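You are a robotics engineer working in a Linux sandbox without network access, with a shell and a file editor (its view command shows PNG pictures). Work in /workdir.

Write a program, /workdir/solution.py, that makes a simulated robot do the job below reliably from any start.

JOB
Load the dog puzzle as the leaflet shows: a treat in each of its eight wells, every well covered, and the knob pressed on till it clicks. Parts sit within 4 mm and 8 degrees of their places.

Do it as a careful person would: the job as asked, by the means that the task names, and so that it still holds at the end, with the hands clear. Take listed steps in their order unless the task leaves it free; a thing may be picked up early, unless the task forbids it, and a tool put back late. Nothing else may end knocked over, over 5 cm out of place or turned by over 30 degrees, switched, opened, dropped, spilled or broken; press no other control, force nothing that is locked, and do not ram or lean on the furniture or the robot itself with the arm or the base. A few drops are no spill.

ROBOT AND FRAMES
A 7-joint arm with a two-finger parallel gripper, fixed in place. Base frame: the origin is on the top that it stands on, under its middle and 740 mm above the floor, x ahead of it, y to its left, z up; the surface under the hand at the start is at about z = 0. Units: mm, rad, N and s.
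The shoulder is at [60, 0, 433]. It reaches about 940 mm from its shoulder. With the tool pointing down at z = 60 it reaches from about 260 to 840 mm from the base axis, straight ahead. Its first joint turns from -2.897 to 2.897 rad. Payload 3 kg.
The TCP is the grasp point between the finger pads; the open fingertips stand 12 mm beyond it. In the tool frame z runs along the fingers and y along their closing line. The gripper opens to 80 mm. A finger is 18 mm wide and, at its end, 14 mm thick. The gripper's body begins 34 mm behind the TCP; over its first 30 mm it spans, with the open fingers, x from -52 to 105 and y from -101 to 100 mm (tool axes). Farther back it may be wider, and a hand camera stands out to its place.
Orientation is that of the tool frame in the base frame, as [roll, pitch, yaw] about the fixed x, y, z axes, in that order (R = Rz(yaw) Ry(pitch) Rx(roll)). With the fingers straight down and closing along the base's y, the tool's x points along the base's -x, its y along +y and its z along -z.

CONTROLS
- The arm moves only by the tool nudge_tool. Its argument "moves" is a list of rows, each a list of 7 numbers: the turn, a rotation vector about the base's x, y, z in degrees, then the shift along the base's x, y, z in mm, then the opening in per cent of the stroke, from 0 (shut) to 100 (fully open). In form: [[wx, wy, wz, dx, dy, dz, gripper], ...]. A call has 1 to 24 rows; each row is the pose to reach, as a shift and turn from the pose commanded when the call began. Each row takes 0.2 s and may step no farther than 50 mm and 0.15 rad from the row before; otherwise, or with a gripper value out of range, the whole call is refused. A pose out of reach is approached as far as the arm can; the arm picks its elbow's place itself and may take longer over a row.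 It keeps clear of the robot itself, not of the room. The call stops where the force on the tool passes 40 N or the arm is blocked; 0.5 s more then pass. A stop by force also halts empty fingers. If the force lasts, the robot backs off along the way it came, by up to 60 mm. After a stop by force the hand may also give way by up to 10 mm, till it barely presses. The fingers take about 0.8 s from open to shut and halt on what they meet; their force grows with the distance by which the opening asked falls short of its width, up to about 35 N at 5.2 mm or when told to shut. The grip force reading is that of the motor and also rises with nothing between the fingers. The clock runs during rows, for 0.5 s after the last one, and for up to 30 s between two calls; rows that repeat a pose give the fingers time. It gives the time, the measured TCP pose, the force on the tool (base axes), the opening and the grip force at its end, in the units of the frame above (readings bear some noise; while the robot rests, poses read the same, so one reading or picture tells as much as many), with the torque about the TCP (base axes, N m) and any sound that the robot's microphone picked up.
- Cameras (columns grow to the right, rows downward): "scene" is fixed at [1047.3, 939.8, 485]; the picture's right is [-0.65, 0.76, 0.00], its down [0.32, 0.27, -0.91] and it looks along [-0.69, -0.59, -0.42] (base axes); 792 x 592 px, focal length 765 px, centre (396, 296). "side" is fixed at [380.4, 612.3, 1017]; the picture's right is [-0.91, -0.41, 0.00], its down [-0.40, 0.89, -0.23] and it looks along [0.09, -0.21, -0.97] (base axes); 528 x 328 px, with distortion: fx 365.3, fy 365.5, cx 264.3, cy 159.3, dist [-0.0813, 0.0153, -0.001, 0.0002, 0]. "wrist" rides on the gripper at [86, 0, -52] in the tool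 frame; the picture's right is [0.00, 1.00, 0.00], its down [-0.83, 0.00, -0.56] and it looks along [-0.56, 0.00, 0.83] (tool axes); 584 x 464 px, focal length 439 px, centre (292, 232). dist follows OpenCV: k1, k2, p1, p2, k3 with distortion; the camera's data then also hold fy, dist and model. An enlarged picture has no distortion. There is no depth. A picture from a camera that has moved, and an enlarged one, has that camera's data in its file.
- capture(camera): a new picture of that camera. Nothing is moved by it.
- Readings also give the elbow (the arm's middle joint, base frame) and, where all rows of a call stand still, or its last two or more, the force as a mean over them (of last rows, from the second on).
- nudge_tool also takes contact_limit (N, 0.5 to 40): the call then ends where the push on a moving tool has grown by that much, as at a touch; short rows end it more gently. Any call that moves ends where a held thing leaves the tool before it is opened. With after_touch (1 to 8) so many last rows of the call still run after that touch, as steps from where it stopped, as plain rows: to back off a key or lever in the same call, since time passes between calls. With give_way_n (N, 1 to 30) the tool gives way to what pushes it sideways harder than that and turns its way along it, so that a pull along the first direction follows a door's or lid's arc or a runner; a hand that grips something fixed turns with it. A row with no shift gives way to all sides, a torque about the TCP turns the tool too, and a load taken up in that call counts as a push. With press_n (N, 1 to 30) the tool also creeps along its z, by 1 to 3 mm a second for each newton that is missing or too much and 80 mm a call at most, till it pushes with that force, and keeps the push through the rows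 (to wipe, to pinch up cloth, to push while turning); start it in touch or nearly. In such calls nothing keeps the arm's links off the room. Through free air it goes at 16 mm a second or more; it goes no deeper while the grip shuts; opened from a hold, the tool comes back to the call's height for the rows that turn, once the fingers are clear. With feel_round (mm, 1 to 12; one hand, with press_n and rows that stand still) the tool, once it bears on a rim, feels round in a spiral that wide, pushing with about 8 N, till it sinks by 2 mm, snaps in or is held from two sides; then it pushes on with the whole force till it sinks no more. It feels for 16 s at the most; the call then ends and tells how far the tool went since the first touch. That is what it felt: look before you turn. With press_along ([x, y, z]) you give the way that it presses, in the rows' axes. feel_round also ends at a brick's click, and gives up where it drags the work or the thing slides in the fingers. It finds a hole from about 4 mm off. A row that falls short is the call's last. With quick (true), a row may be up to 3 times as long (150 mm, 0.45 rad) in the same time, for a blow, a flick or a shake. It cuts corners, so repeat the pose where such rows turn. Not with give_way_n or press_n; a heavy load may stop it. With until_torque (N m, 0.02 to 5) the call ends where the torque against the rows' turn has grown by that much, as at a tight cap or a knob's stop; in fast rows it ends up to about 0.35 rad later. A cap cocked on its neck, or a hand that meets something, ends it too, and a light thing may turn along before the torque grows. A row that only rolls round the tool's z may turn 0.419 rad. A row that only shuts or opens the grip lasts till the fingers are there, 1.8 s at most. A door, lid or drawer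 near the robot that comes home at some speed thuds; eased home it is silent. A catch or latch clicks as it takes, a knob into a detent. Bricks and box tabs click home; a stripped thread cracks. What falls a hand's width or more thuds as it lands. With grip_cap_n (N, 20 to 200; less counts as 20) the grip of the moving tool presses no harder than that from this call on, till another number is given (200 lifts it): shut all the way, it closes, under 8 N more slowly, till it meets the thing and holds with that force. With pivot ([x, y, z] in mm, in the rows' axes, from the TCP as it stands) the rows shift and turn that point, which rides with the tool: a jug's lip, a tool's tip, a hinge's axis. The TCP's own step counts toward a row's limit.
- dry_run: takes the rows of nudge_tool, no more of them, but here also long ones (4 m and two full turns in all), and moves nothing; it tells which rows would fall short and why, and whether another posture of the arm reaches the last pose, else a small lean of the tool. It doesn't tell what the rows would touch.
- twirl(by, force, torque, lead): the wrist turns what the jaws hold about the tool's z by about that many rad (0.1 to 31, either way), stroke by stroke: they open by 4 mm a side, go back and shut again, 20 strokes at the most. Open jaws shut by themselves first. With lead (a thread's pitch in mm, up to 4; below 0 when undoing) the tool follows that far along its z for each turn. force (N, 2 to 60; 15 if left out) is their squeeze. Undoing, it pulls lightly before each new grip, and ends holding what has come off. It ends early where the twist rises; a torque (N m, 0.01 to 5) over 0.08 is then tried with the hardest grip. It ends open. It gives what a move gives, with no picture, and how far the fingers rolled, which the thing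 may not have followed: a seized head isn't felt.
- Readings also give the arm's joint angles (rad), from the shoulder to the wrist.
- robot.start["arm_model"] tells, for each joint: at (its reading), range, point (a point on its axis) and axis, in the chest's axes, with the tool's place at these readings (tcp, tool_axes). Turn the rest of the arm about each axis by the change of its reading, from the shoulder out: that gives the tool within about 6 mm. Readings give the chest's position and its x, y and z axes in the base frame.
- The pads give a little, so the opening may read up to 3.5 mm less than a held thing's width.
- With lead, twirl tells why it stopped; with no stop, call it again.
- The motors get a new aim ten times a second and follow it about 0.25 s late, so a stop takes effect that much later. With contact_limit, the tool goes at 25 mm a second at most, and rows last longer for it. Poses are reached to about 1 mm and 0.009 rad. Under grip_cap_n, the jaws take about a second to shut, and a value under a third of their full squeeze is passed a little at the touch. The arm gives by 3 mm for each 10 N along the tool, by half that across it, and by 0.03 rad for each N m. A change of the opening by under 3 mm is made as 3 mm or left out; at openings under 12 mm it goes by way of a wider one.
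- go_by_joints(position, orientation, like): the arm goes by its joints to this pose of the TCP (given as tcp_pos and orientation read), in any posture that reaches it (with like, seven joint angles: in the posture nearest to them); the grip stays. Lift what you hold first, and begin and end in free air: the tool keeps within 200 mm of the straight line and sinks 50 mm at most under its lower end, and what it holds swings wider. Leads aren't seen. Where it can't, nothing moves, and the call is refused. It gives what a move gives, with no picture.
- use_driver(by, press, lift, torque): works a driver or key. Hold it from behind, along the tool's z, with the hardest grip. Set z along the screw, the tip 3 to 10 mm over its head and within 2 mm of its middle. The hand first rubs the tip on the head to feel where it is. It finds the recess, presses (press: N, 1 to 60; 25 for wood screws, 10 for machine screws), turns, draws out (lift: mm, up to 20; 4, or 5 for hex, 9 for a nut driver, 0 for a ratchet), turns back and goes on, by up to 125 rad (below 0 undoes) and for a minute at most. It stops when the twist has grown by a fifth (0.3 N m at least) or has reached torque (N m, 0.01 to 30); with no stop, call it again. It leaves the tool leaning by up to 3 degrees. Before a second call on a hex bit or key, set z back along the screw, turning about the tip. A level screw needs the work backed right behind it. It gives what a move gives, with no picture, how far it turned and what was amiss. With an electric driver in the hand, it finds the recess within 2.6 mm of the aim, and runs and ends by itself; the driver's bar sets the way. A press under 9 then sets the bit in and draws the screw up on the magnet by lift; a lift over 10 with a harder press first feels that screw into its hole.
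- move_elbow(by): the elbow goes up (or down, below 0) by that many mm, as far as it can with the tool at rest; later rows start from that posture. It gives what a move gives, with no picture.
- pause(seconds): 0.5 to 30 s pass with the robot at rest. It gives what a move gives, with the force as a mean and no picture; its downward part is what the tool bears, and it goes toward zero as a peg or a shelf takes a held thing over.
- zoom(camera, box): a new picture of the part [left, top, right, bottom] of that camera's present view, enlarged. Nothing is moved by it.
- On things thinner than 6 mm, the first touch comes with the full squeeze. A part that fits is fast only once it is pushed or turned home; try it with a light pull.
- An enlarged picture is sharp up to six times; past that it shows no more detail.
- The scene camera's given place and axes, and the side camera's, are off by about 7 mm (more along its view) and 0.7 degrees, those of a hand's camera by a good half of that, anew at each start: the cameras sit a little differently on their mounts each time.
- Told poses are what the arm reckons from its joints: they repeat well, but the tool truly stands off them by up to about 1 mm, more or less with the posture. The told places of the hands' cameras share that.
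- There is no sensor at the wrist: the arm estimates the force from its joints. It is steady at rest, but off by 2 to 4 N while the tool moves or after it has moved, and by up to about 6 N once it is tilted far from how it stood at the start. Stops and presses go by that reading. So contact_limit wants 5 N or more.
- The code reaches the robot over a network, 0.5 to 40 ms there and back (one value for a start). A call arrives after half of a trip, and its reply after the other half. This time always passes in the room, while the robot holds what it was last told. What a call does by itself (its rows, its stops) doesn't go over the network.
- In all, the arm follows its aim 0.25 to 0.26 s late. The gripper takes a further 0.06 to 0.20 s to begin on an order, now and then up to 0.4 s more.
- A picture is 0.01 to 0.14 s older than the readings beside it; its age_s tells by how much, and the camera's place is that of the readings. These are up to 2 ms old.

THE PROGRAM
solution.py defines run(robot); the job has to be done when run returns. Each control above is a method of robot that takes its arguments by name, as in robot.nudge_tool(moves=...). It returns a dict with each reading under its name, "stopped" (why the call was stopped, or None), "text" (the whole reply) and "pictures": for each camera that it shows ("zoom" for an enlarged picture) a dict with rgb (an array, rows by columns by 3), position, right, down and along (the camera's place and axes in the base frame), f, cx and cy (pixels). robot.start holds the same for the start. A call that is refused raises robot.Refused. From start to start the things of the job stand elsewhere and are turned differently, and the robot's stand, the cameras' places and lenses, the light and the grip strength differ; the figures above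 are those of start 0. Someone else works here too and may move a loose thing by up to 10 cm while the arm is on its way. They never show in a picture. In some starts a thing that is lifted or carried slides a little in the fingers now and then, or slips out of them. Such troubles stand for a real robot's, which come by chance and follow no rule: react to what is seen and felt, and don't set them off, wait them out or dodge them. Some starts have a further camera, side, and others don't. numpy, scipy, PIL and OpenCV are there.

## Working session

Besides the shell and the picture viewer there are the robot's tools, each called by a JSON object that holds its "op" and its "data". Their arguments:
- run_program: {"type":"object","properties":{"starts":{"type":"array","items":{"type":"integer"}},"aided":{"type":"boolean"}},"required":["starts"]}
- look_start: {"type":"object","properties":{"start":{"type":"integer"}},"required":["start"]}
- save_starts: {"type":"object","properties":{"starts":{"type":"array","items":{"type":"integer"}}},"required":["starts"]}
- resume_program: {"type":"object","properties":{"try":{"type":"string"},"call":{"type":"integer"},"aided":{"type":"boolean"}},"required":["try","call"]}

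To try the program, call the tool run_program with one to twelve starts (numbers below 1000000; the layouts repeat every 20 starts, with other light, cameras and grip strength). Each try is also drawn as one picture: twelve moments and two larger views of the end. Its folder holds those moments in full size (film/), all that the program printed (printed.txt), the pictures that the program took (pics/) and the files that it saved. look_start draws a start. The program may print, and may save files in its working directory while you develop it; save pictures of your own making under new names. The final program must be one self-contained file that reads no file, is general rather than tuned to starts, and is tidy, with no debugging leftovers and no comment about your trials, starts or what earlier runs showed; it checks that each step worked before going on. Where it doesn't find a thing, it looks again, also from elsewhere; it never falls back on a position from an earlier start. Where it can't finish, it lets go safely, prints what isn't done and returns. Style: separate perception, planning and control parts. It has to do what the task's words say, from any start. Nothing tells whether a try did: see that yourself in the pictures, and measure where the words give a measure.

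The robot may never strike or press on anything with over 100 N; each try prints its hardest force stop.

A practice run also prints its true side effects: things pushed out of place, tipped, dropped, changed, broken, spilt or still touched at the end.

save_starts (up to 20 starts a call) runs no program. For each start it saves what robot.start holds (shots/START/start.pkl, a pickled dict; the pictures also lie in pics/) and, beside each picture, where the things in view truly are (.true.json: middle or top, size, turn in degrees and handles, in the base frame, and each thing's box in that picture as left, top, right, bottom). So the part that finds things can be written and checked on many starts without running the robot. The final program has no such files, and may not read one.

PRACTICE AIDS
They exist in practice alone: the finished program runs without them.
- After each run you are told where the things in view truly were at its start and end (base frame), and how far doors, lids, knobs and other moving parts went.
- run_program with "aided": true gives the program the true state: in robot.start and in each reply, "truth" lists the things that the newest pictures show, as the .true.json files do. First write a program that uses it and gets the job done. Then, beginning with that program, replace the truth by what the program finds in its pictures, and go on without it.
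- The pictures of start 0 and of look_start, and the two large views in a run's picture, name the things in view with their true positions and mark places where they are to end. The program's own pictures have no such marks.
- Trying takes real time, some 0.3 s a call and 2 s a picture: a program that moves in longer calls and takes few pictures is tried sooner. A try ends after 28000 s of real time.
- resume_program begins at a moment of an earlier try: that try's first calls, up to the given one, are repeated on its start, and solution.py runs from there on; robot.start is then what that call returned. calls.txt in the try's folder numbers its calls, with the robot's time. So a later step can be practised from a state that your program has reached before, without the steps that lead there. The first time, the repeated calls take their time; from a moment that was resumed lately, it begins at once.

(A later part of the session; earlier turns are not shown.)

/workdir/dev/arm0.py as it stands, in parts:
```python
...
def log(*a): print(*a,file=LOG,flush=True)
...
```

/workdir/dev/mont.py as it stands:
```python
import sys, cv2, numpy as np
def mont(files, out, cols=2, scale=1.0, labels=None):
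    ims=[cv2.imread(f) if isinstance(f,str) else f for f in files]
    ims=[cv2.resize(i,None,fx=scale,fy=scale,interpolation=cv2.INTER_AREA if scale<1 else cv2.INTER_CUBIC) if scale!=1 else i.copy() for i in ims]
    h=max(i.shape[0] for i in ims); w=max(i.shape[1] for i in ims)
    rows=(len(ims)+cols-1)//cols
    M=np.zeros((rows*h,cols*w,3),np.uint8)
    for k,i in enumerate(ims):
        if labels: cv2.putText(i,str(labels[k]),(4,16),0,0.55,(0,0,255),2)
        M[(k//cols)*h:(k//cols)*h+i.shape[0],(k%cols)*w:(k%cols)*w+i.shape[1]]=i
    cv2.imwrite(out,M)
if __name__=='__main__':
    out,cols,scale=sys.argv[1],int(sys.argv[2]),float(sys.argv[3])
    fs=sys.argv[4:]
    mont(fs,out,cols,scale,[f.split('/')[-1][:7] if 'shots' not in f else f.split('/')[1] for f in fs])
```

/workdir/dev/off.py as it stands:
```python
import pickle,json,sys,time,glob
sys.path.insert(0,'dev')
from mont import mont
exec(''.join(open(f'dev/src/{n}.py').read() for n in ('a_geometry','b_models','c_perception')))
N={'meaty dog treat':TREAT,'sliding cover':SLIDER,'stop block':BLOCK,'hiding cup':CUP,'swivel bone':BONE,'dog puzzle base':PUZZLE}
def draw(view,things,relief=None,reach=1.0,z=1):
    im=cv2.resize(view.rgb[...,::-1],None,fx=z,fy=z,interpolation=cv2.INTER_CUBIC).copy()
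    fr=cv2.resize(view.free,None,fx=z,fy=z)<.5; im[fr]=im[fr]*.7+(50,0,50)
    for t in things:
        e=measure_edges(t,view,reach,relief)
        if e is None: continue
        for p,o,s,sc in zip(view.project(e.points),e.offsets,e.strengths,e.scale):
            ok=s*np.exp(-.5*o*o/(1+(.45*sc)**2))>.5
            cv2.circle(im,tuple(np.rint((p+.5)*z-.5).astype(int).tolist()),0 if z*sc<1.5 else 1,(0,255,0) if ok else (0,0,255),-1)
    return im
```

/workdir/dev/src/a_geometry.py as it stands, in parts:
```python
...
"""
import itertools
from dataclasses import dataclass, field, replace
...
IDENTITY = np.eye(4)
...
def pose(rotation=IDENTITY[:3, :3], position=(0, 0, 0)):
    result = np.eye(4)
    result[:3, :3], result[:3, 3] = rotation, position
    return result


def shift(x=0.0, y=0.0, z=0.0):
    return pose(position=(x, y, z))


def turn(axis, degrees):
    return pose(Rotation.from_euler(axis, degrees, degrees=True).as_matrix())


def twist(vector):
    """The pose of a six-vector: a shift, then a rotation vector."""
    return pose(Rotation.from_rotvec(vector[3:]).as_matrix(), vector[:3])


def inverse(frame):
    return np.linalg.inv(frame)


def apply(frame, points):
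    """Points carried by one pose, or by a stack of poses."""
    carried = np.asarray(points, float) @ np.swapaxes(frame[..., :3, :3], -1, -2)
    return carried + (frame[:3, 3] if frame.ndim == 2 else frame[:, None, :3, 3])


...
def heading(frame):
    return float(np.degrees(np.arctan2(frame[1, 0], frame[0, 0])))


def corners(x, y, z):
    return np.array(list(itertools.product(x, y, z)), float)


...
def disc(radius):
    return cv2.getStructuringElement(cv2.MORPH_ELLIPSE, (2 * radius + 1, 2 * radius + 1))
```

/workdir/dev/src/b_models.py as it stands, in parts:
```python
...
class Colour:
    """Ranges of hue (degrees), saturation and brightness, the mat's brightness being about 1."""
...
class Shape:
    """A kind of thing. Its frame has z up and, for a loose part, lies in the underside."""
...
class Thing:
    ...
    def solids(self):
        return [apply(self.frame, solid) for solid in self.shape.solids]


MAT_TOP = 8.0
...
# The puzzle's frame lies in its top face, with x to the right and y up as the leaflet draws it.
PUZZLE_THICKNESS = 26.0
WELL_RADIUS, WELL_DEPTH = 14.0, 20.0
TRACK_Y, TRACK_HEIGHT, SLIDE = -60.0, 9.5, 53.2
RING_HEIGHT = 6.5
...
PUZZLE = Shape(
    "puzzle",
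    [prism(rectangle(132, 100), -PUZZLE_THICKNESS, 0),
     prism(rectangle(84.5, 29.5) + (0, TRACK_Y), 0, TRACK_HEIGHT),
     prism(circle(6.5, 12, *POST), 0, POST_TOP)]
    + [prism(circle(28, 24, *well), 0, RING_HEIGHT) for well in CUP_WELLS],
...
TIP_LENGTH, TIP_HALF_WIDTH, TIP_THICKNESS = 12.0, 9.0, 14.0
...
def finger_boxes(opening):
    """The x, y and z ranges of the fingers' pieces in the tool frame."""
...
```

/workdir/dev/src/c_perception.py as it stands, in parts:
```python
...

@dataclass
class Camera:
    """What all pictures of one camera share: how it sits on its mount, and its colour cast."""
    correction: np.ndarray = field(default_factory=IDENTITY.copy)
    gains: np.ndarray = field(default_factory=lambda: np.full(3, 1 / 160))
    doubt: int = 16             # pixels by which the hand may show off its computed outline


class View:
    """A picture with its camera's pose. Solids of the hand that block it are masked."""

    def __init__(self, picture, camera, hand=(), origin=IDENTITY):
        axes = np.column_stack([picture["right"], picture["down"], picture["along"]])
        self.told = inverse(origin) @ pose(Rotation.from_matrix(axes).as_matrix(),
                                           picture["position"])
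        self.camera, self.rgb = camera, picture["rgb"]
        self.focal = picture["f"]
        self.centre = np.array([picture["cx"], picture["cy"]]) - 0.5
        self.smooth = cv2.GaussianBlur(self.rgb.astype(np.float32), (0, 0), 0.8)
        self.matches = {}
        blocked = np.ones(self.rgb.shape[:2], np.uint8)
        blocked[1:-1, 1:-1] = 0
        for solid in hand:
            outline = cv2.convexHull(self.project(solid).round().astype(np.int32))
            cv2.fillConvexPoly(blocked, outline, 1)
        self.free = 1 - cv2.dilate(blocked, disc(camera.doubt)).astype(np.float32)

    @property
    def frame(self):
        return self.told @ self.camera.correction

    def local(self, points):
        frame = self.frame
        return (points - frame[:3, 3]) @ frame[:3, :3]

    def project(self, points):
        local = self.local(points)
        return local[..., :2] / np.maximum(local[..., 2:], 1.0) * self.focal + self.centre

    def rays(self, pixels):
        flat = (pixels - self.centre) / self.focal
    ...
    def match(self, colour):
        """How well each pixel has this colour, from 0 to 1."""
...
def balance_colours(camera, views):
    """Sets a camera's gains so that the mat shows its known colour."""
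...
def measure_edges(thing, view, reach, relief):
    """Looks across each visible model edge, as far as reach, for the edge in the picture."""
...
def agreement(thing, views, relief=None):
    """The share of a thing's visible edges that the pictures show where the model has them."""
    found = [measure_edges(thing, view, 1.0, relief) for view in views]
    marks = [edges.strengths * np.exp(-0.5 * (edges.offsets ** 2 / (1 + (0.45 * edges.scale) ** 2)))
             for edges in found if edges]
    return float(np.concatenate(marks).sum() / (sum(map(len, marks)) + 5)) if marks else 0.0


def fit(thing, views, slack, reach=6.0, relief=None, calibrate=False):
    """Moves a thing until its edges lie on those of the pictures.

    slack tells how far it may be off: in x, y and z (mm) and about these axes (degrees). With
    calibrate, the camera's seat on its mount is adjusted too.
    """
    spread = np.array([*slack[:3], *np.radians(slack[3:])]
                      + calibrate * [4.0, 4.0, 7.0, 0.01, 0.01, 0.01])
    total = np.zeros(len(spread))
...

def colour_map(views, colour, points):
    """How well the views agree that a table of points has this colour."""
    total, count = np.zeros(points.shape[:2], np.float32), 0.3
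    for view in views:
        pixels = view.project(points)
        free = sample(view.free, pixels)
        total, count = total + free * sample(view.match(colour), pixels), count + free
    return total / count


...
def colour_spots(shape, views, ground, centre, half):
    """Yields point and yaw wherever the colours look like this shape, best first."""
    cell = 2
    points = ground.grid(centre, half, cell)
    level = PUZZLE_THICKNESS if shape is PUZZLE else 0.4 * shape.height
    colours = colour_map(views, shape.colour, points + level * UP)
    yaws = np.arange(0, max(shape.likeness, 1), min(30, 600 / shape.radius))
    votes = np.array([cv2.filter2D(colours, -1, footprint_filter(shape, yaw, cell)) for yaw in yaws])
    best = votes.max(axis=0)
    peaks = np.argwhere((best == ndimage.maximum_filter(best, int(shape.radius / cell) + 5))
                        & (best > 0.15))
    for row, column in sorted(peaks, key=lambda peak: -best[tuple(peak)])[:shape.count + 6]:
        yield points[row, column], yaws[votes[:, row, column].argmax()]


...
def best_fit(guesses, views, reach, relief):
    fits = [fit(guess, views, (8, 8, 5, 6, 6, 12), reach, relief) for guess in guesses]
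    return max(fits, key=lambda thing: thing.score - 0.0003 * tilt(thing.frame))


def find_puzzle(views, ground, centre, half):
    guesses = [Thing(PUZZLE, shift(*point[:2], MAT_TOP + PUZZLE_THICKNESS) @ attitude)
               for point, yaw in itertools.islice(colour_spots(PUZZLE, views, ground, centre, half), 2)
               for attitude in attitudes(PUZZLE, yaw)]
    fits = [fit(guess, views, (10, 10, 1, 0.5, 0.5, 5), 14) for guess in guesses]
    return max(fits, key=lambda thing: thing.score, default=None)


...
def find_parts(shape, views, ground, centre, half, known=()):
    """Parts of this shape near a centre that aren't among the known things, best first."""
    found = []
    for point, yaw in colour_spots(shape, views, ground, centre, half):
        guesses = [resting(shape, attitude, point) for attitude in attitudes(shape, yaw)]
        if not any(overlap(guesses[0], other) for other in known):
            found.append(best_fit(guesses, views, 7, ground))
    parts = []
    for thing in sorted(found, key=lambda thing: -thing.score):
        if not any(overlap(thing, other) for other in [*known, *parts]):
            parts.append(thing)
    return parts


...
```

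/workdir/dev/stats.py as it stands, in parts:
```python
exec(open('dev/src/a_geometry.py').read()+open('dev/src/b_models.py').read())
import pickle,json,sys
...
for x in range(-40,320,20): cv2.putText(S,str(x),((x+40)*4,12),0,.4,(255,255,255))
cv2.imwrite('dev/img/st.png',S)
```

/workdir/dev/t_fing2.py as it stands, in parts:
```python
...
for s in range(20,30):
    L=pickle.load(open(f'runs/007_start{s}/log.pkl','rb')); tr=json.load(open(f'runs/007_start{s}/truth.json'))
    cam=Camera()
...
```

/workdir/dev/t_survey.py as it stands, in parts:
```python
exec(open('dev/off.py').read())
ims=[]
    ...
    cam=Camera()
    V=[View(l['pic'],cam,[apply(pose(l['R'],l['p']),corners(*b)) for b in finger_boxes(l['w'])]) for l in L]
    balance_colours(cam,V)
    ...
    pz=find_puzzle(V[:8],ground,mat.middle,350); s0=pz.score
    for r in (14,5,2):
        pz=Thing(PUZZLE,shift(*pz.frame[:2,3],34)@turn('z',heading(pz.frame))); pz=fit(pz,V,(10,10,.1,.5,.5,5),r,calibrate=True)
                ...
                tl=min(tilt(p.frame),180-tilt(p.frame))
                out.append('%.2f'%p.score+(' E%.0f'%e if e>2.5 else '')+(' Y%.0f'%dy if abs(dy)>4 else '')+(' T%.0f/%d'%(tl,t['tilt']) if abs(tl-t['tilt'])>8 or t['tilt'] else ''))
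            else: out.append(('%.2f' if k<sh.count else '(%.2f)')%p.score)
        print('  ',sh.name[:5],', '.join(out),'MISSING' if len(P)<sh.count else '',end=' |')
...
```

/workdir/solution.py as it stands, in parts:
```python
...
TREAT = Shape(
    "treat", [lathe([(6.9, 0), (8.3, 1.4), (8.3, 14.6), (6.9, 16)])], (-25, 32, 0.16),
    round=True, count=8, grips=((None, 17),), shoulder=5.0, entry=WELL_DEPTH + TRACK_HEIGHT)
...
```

```bash
cd /workdir && python3 - <<'E'
s=open('dev/src/c_perception.py').read()
a=s.index('@dataclass\nclass Camera'); b=s.index('    @property\n    def frame')
s=s[:a]+'''@dataclass
class Camera:
    """What all pictures of one camera share: how it sits on its mount, and its colour cast."""
    correction: np.ndarray = field(default_factory=IDENTITY.copy)
    gains: np.ndarray = field(default_factory=lambda: np.full(3, 1 / 160))


class View:
    """A picture with its camera's pose and the tool's. Solids that block it are masked."""

    def __init__(self, picture, camera, tool=IDENTITY, opening=0.0, blockers=()):
        axes = np.column_stack([picture["right"], picture["down"], picture["along"]])
        self.told = pose(Rotation.from_matrix(axes).as_matrix(), picture["position"])
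        self.camera, self.tool, self.opening = camera, tool, opening
        self.focal = picture["f"]
        self.centre = np.array([picture["cx"], picture["cy"]]) - 0.5
        self.smooth = cv2.GaussianBlur(picture["rgb"].astype(np.float32), (0, 0), 0.8)
        self.matches = {}
        self.free = self.mask(blockers)

    def mask(self, blockers):
        """1 where the picture shows the scene, 0 at its border and on these solids."""
        blocked = np.ones(self.smooth.shape[:2], np.uint8)
        blocked[1:-1, 1:-1] = 0
        for solid in blockers:
            outline = cv2.convexHull(self.project(solid).round().astype(np.int32))
            cv2.fillConvexPoly(blocked, outline, 1)
        return 1 - cv2.dilate(blocked, disc(3)).astype(np.float32)

    def behind(self, blockers):
        """The same picture with other solids masked."""
        view = copy.copy(self)
        view.free = self.mask(blockers)
        return view

    @property
    def fingers(self):
        return [apply(self.tool, corners(*box)) for box in finger_boxes(self.opening)]

'''+s[b:]
s=s.replace('''    def __init__(self, picture, camera, tool=IDENTITY, opening=0.0, blockers=()):''','''    def __init__(self, picture, camera, tool=IDENTITY, opening=0.0):''').replace("self.free = self.mask(blockers)\n\n    def mask","self.free = self.mask(())\n\n    def mask")
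a=s.index('def fit(thing'); b=s.index('def colour_map')
s=s[:a]+'''def edge_equations(thing, view, reach, relief=None):
    """Weighted equations that tie edge offsets to a twist of the thing and one of the camera."""
    edges = measure_edges(thing, view, reach, relief)
    if edges is None:
        return np.zeros((0, 13))
    local = view.local(edges.points)
    inward = -(edges.normals * local[:, :2]).sum(axis=1) / local[:, 2]
    own = np.column_stack([edges.normals, inward]) * edges.scale[:, None]
    world = own @ view.frame[:3, :3].T
    noise = 0.5 ** 2 + (0.2 * edges.scale) ** 2
    tolerance = noise + (0.3 * reach * edges.scale) ** 2
    weights = edges.strengths / noise / (1 + edges.offsets ** 2 / tolerance)
    weights *= min(1.0, 15 / len(weights))  # neighbouring edge points err alike
    return np.column_stack([world, np.cross(edges.points - thing.middle, world),
                            -own, -np.cross(local, own), edges.offsets]) * np.sqrt(weights)[:, None]


def solve_step(equations, slack, so_far):
    """The least-squares step, held back so that the steps so far stay within the slack."""
    rows, offsets = equations[:, :len(slack)], equations[:, -1]
    return np.linalg.solve(rows.T @ rows + np.diag(slack ** -2.0),
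                           rows.T @ offsets - so_far / slack ** 2)


def in_radians(slack):
    return np.array([*slack[:3], *np.radians(slack[3:])])


def moved(thing, step):
    about = shift(*thing.middle)
    return Thing(thing.shape, about @ twist(step) @ inverse(about) @ thing.frame)


def fit(thing, views, slack, reach=6.0, relief=None):
    """Moves a thing until its edges lie on those of the pictures.

    slack tells how far it may be off: along x, y and z (mm) and about these axes (degrees).
    """
    total = np.zeros(6)
    for span in np.append(np.geomspace(reach, 1.0, 6), 1.0):
        equations = np.vstack([edge_equations(thing, view, span, relief) for view in views])
        step = solve_step(equations, in_radians(slack), total)
        thing, total = moved(thing, step), total + step
    thing.score = agreement(thing, views, relief)
    return thing


def calibrate(camera, puzzle, views):
    """Finds how the wrist camera truly sits, from views of the puzzle and of the fingers."""
    slack = np.append(in_radians((10, 10, 0.1, 0.5, 0.5, 5)), in_radians((4, 4, 7, 0.6, 0.6, 0.6)))
    total = np.zeros(12)
    puzzle = Thing(PUZZLE, shift(*puzzle.frame[:2, 3], PUZZLE_TOP) @ turn("z", heading(puzzle.frame)))
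    fingers = [(Thing(finger_marks(view.opening), view.tool), view.behind(())) for view in views]
    for with_fingers, reach in ((False, 14), (False, 5), (True, 3.5), (True, 2)):
        for span in np.geomspace(reach, 1.0, 6):
            equations = [edge_equations(puzzle, view, span + with_fingers) for view in views]
            if with_fingers:
                equations += [edge_equations(marks, view, span) * (np.arange(13) >= 6) * 3
                              for marks, view in fingers]
            step = solve_step(np.vstack(equations), slack, total)
            puzzle, total = moved(puzzle, step[:6]), total + step
            camera.correction = camera.correction @ twist(step[6:])
    puzzle.score = agreement(puzzle, views)
    return puzzle


'''+s[b:]
s=s.replace("MAT_TOP + PUZZLE_THICKNESS","PUZZLE_TOP")
s=s.replace("yield points[row, column], yaws[votes[:, row, column].argmax()]","yield points[row, column], yaws[votes[:, row, column].argmax()], best[row, column]")
s=s.replace("for point, yaw in itertools.islice","for point, yaw, _ in itertools.islice").replace("for point, yaw in colour_spots","for point, yaw, vote in colour_spots")
s=s.replace("found.append(best_fit(guesses, views, 7, ground))","found.append(best_fit(guesses, views, 7, ground)); found[-1].vote = vote")
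open('dev/src/c_perception.py','w').write(s)
s=open('dev/src/b_models.py').read()
s=s.replace("PUZZLE_THICKNESS = 26.0\n","PUZZLE_THICKNESS = 26.0\nPUZZLE_TOP = MAT_TOP + PUZZLE_THICKNESS\n")
s+='''def finger_marks(opening):
    """Edges of the finger pads that the wrist camera sees: their backs and their ends."""
    rims = [(TIP_HALF_WIDTH, side * (opening / 2 + y), z, 0, along_y, 1 - along_y)
            for side in (-1, 1) for share in np.linspace(0, 1, 6)
            for y, z, along_y in ((9.15, 9 * share - 3, 0), (1.5 + 6 * share, 9.05, 1))]
    return Shape("fingers", [np.zeros((1, 3))], Colour(), rims=np.array(rims))


'''
open('dev/src/b_models.py','w').write(s)
s=open('dev/src/a_geometry.py').read()
s=s.replace("import itertools","import copy\nimport itertools"); open('dev/src/a_geometry.py','w').write(s)
s=open('dev/off.py').read()
s=s.replace("view.rgb[...,::-1]","view.smooth[...,::-1].astype(np.uint8)"); open('dev/off.py','w').write(s)
s=open('dev/t_survey.py').read()
s=s.replace("V=[View(l['pic'],cam,[apply(pose(l['R'],l['p']),corners(*b)) for b in finger_boxes(l['w'])]) for l in L]","V=[View(l['pic'],cam,pose(l['R'],l['p']),l['w']) for l in L]; V=[v.behind(v.fingers) for v in V]")
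a=s.index("    for r in (14,5,2)"); b=s.index("    b=tr[0]")
s=s[:a]+"    pz=calibrate(cam,pz,V); V=[v.behind(v.fingers) for v in V]; print('fingers %.2f'%np.mean([agreement(Thing(finger_marks(v.opening),v.tool),[v.behind(())]) for v in V]),end=' ')\n"+s[b:]
s=s.replace("out.append('%.2f'%p.score+","out.append('%.2f/%.1f'%(p.score,p.vote)+").replace("out.append(('%.2f' if k<sh.count else '(%.2f)')%p.score)","out.append(('%.2f/%.1f' if k<sh.count else '(%.2f/%.1f)')%(p.score,p.vote))")
open('dev/t_survey.py','w').write(s)
E
python3 dev/t_survey.py "range(20,30)"
```

```text
fingers 0.74 20 mat [414. 386.   4.] [525. 336.   8.] pz 0.69 0.94 [-0.4  0.1 -0.2] yaw 0.0 tilt 0.1 he [1.5 0.4 2.7] [-0.02  0.36  0.03]
   cup 0.93/0.8, 0.92/0.8, 0.91/0.8, (0.15/0.3)  |   stop  0.89/0.9, (0.10/0.2)  |   slide 0.90/0.8, 0.73/0.8 E4 T4/8, (0.44/0.3)  |   bone 0.76/0.7, (0.26/0.3)  |   knob 0.84/0.9, (0.18/0.2)  |   treat 0.91/0.8, 0.90/0.8 T89/90, 0.90/0.8, 0.87/0.7, 0.87/0.8, 0.86/0.8, 0.82/0.7, 0.74/0.7, (0.54/0.5)  | t 10.9
fingers 0.73 21 mat [391. 486.   4.] [531. 339.   8.] pz 0.58 0.95 [ 0.1 -0.6 -0.1] yaw -0.0 tilt 0.1 he [ 2.2  1.5 10.8] [-0.08  0.08  0.4 ]
   cup 0.91/0.8, 0.90/0.8, 0.87/0.8, (0.09/0.2)  |   stop  0.83/0.9  |   slide 0.90/0.9 T10/9, 0.86/0.8, (0.49/0.4)  |   bone 0.79/0.9, (0.22/0.4)  |   knob 0.92/0.9, (0.16/0.2)  |   treat 0.92/0.8, 0.92/0.8, 0.90/0.8, 0.85/0.7, 0.83/0.7, 0.82/0.8, 0.80/0.6, 0.78/0.6 E3, (0.51/0.5)  | t 9.6
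fingers 0.76 22 mat [456. 339.   4.] [528. 339.   8.] pz 0.78 0.98 [-0.8 -0.1  0.1] yaw 0.0 tilt 0.0 he [-1.4  1.   5.5] [-0.23 -0.05  0.38]
   cup 0.93/0.8, 0.91/0.8, 0.91/0.8, (0.13/0.2)  |   stop  0.90/0.9 T14/13  |   slide 0.94/0.9, 0.92/0.8, (0.43/0.3)  |   bone 0.78/0.8, (0.27/0.3)  |   knob 0.91/0.9, (0.20/0.2)  |   treat 0.94/0.8, 0.93/0.7, 0.92/0.8, 0.90/0.7, 0.84/0.7, 0.83/0.7, 0.76/0.7, 0.72/0.6, (0.57/0.5)  | t 9.7
fingers 0.74 23 mat [457. 237.   4.] [528. 339.   8.] pz 0.83 0.97 [-0.7 -0.5 -0.1] yaw -0.0 tilt 0.1 he [2.6 1.  3.3] [-0.15 -0.17  0.24]
   cup 0.90/0.8, 0.86/0.8, 0.84/0.8, (0.13/0.2)  |   stop  0.86/0.9  |   slide 0.87/0.8, 0.84/0.8 T12/11, (0.60/0.4)  |   bone 0.79/0.9, (0.31/0.4)  |   knob 0.85/0.9, (0.21/0.2)  |   treat 0.92/0.8, 0.87/0.8, 0.87/0.9 T88/90, 0.79/0.6, 0.77/0.7, 0.76/0.6, 0.70/0.6, 0.69/0.6, (0.54/0.5)  | t 9.6
fingers 0.77 24 mat [416. 290.   4.] [525. 336.   8.] pz 0.63 0.80 [ 0.1 -0.7  0.2] yaw -0.1 tilt 0.1 he [-2.9 -0.6 -3. ] [0.41 0.39 0.32]
   cup 0.72/0.8, 0.70/0.8, 0.69/0.8, (0.09/0.2)  |   stop  0.68/0.9, (0.09/0.2)  |   slide 0.75/0.8, 0.74/0.8 T16/11, (0.39/0.4)  |   bone 0.71/0.8, (0.22/0.4)  |   knob 0.75/0.9, (0.19/0.2)  |   treat 0.92/0.8, 0.92/0.8, 0.83/0.8, 0.77/0.8 E3 T83/90, 0.77/0.8, 0.70/0.7, 0.57/0.6 E4 T86/0, 0.54/0.5 E38 T89/0, (0.49/0.5)  | t 9.9
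fingers 0.76 25 mat [414. 234.   4.] [525. 339.   8.] pz 0.67 0.98 [-0.3 -0.1 -0.1] yaw 0.2 tilt 0.0 he [1.9 1.9 0.2] [ 0.27  0.58 -0.09]
   cup 0.93/0.8, 0.92/0.8, 0.90/0.8, (0.13/0.3)  |   stop  0.87/0.9  |   slide 0.80/0.6, 0.77/0.6, (0.37/0.4)  |   bone 0.83/0.7, (0.27/0.4)  |   knob 0.92/0.8, (0.21/0.2)  |   treat 0.94/0.8, 0.94/0.8, 0.91/0.8, 0.90/0.8, 0.89/0.9 T15/12, 0.88/0.8, 0.88/0.8, 0.84/0.7, (0.53/0.5)  | t 9.0
fingers 0.76 26 mat [459. 241.   4.] [528. 339.   8.] pz 0.70 0.90 [-1.   1.   0.7] yaw -0.2 tilt 0.5 he [-2.2  2.6  4.8] [0.2  0.32 0.39]
   cup 0.89/0.8, 0.88/0.8, 0.87/0.8, (0.19/0.2)  |   stop  0.82/0.9  |   slide 0.79/0.6, 0.70/0.6, (0.37/0.4)  |   bone 0.75/0.8, (0.25/0.4)  |   knob 0.90/0.9, (0.20/0.2)  |   treat 0.92/0.8, 0.91/0.8, 0.90/0.8, 0.87/0.7, 0.87/0.7, 0.83/0.7, 0.80/0.7, 0.77/0.6, (0.38/0.5)  | t 9.1
fingers 0.78 27 mat [391. 496.   4.] [531. 339.   8.] pz 0.58 0.95 [ 0.1  0.2 -0.1] yaw -0.0 tilt 0.1 he [-1.2 -0.9  4.9] [ 0.48 -0.15 -0.2 ]
   cup 0.91/0.8, 0.90/0.8, 0.89/0.8, (0.10/0.2)  |   stop  0.88/0.8  |   slide 0.86/0.8, 0.77/0.8 T13/10, (0.47/0.4)  |   bone 0.79/0.9, (0.22/0.4)  |   knob 0.94/0.9, (0.16/0.2)  |   treat 0.90/0.8, 0.90/0.8, 0.87/0.7, 0.86/0.7, 0.86/0.8, 0.77/0.7, 0.73/0.7, 0.64/0.6, (0.52/0.5)  | t 9.8
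fingers 0.75 28 mat [417. 383.   4.] [525. 339.   8.] pz 0.58 0.95 [-0.8 -0.1  0. ] yaw -0.0 tilt 0.0 he [6.2 2.7 2.7] [ 0.32  0.45 -0.14]
   cup 0.94/0.8, 0.93/0.8, 0.92/0.8, (0.09/0.2)  |   stop  0.89/0.8 T12/11, (0.10/0.2)  |   slide 0.95/0.9, 0.87/0.8, (0.37/0.4)  |   bone 0.83/0.8, (0.29/0.3)  |   knob 0.88/0.9, (0.20/0.2)  |   treat 0.93/0.8, 0.90/0.8, 0.89/0.8, 0.89/0.8, 0.87/0.8, 0.83/0.8, 0.81/0.7, 0.80/0.7, (0.42/0.4)  | t 10.0
fingers 0.75 29 mat [460. 291.   4.] [525. 336.   8.] pz 0.83 0.89 [ 0.1  1.  -0. ] yaw 0.2 tilt 0.2 he [ 0.6  0.3 -7. ] [-0.07 -0.06  0.26]
   cup 0.88/0.8, 0.83/0.8, 0.82/0.8, (0.16/0.3)  |   stop  0.82/0.9  |   slide 0.85/0.8, 0.82/0.8 T6/8, (0.39/0.4)  |   bone 0.76/0.9, (0.21/0.3)  |   knob 0.86/0.9, (0.23/0.2)  |   treat 0.91/0.8, 0.91/0.8, 0.90/0.8, 0.87/0.8, 0.86/0.8, 0.86/0.9 T88/90, 0.86/0.7, 0.83/0.7, (0.45/0.5)  | t 9.4
```

View /workdir/dev/img/cl.png

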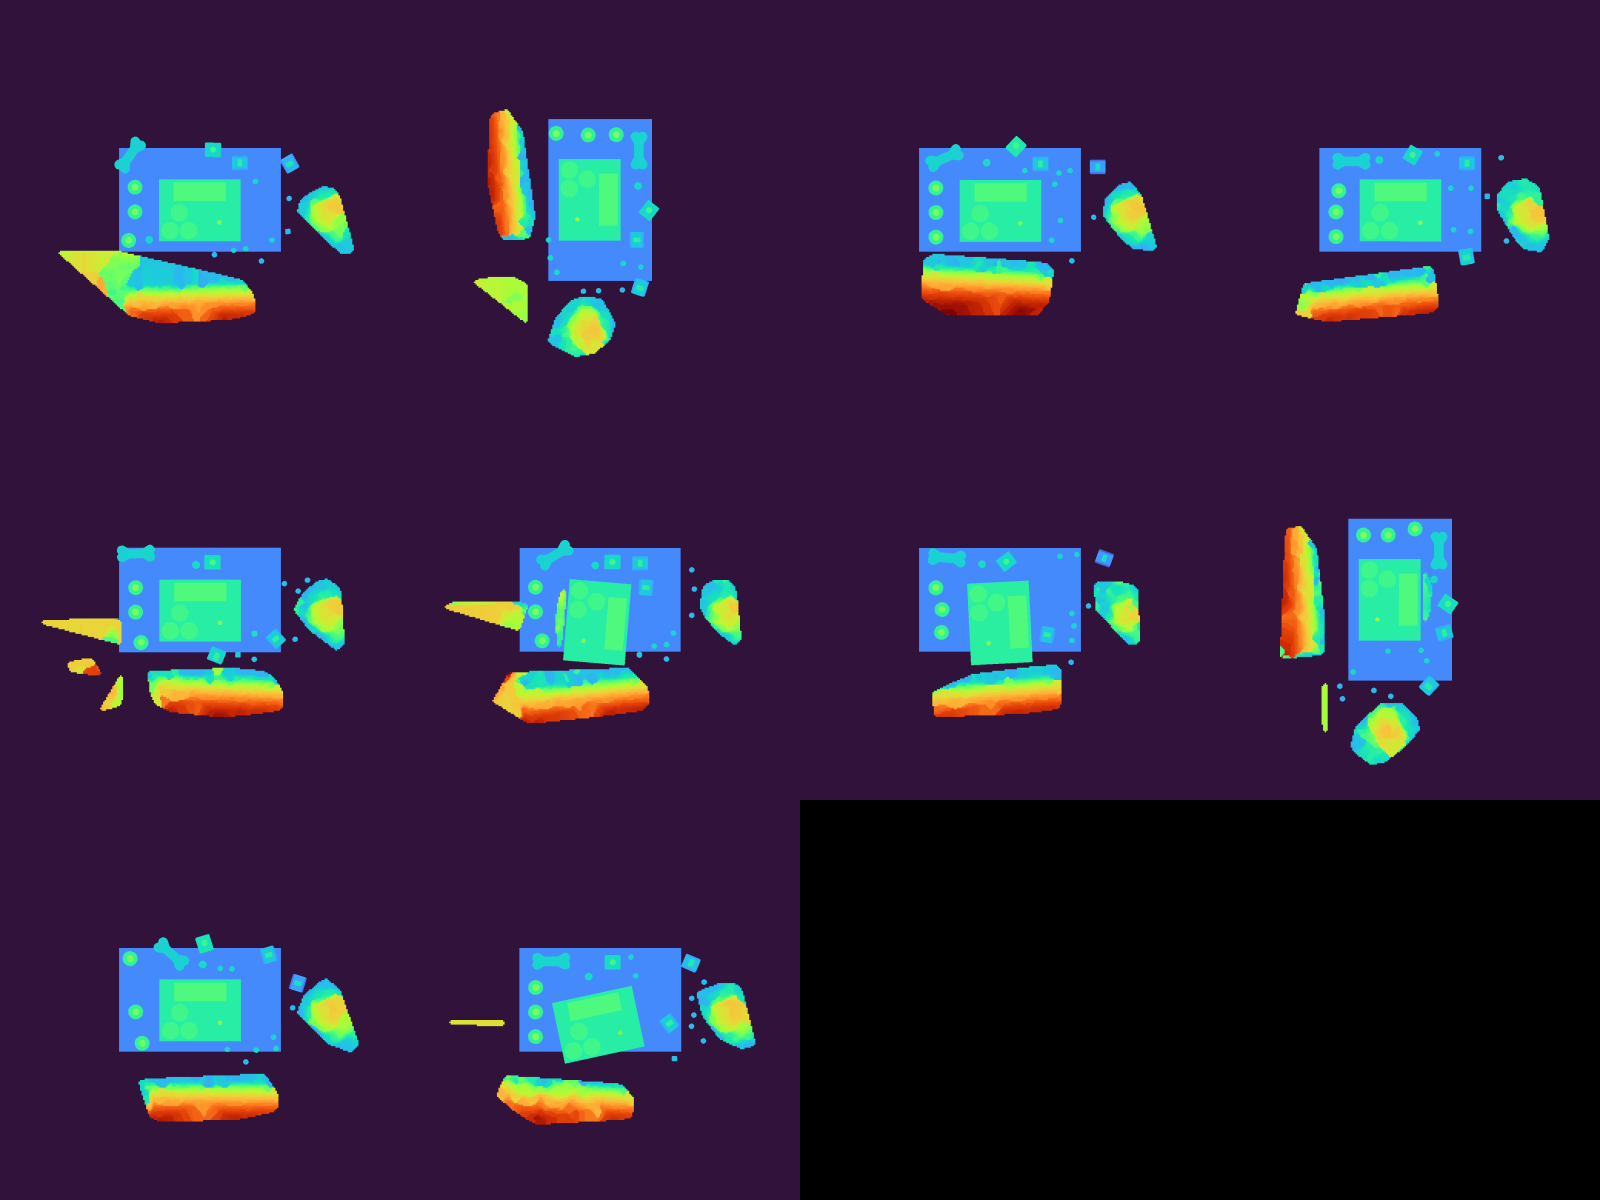

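```bash
cd /workdir && cat > dev/t_col.py <<'E'
exec(open('dev/off.py').read())
S=np.zeros((500,1000,3),np.uint8); D={'treat':[],'cloth':[]}
for s in range(20,30):
    L=pickle.load(open(f'runs/007_start{s}/log.pkl','rb')); tr=json.load(open(f'runs/007_start{s}/truth.json'))
    cam=Camera(); V=[View(l['pic'],cam,pose(l['R'],l['p']),l['w']) for l in L]; V=[v.behind(v.fingers) for v in V]; balance_colours(cam,V)
    b=tr[0]; pz=calibrate(cam,Thing(PUZZLE,shift(*b['centre'])@turn('z',b['yaw'])),V)
    for v in V:
        h=cv2.cvtColor((v.smooth*cam.gains).astype(np.float32),cv2.COLOR_RGB2HSV)
        for t in tr:
            if 'treat' in t['name']:
                m=np.zeros(h.shape[:2],np.uint8); cv2.fillConvexPoly(m,cv2.convexHull(v.project(TREAT.vertices-TREAT.middle+t['centre']).round().astype(np.int32)),1)
                D['treat'].append(h[(cv2.erode(m,disc(2))>0)&(v.free>0)])
        m=cv2.morphologyEx((v.match(Colour((10,35),(.45,2)))>.5).astype(np.uint8),cv2.MORPH_OPEN,disc(32)); D['cloth'].append(h[m>0][::10])
for k,c in (('cloth',(0,160,255)),('treat',(255,255,255))):
    v=np.vstack(D[k]); v=v[np.random.choice(len(v),12000)]; hh=(v[:,0]+40)%360-40
    print(k,np.percentile(hh,[1,5,25,50,75,95,99]).round(),np.percentile(v[:,1]*v[:,2],[1,5,25,50,75,95,99]).round(2))
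    S[np.clip(499-v[:,1]*v[:,2]*450,0,499).astype(int),np.clip((hh+10)*20,0,999).astype(int)]=c
for x in range(-10,40,5): cv2.putText(S,str(x),((x+10)*20,12),0,.4,(255,255,255))
cv2.imwrite('dev/img/st.png',S)
E
python3 dev/t_col.py
```

```text
cloth [21. 22. 23. 25. 26. 27. 30.] [0.4  0.51 0.65 0.76 0.84 0.98 1.06]
treat [-30. -13.  11.  16.  18.  23. 303.] [0.09 0.12 0.22 0.32 0.39 0.5  0.55]
```

```bash
cd /workdir && python3 - <<'E'
import pickle
st=pickle.load(open('shots/0/start.pkl','rb'))
m=st['arm_model']; print({k:v for k,v in m.items() if k!='joints'} if isinstance(m,dict) else type(m))
for j in (m['joints'] if isinstance(m,dict) and 'joints' in m else []): print(j)
import numpy as np
print([np.round(pickle.load(open(f'shots/{s}/start.pkl','rb'))['tcp_pos']).astype(int).tolist() for s in range(20)])
E
grep -h -i -A3 "fall short" runs/00[2-6]*/printed.txt | cut -c1-400 | head -12
```

```text
{'at': [1.21388, -0.35116, 0.02129, 2.70823, 0.00977, 0.78575, 1.22697], 'range': [[-2.86234, 2.86234], [-1.72788, 1.72788], [-2.86234, 2.86234], [0.10472, 3.03687], [-2.86234, 2.86234], [-0.57596, 3.12414], [-3.64774, 2.07694]], 'point': [[60.0, 0.0, 0.0], [60.0, 0.0, 0.0], [22.0, -101.9, 296.7], [47.4, -28.7, 325.1], [157.9, 281.9, 111.6], [157.9, 281.9, 111.6], [187.6, 364.7, 4.5]], 'axis': [[0.0, 0.0, 1.0], [-0.937, 0.3494, 0.0], [-0.1202, -0.3224, 0.939], [-0.9437, 0.3306, -0.0073], [0.2385, 0.665, -0.7077], [-0.9415, 0.3372, -0.0004], [0.0, -0.0012, -1.0]], 'slides': [False, False, False, False, False, False, False], 'tcp': [187.6, 364.5, -95.5], 'tool_axes': [[-1.0, 0.0, 0.0], [0.0, 1.0, -0.0012], [0.0, -0.0012, -1.0]]}
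[[187, 364, 338], [156, 456, 255], [102, 397, 277], [491, 268, 255], [549, 108, 266], [500, 120, 303], [438, -166, 272], [270, 395, 363], [471, 119, 315], [160, 427, 287], [251, 371, 297], [487, -68, 276], [345, 360, 363], [510, 231, 280], [527, 138, 264], [485, -18, 275], [442, 303, 321], [177, 422, 263], [548, -112, 254], [437, 53, 349]]
{'stopped': None, 'text': 'would fall short: row 1 (row 1: the arm is stretched; short by 26.0 mm and 0.0 rad; no clear posture reaches the last pose from here)', 'would fall short': 'row 1 (row 1: the arm is stretched; short by 26.0 mm and 0.0 rad; no clear posture reaches the last pose from here)', 'pictures': {}}
{'stopped': None, 'text': 'every row is in reach', 'every row is in reach': '', 'pictures': {}}
far 0 777.34375
far 10 806.875
```

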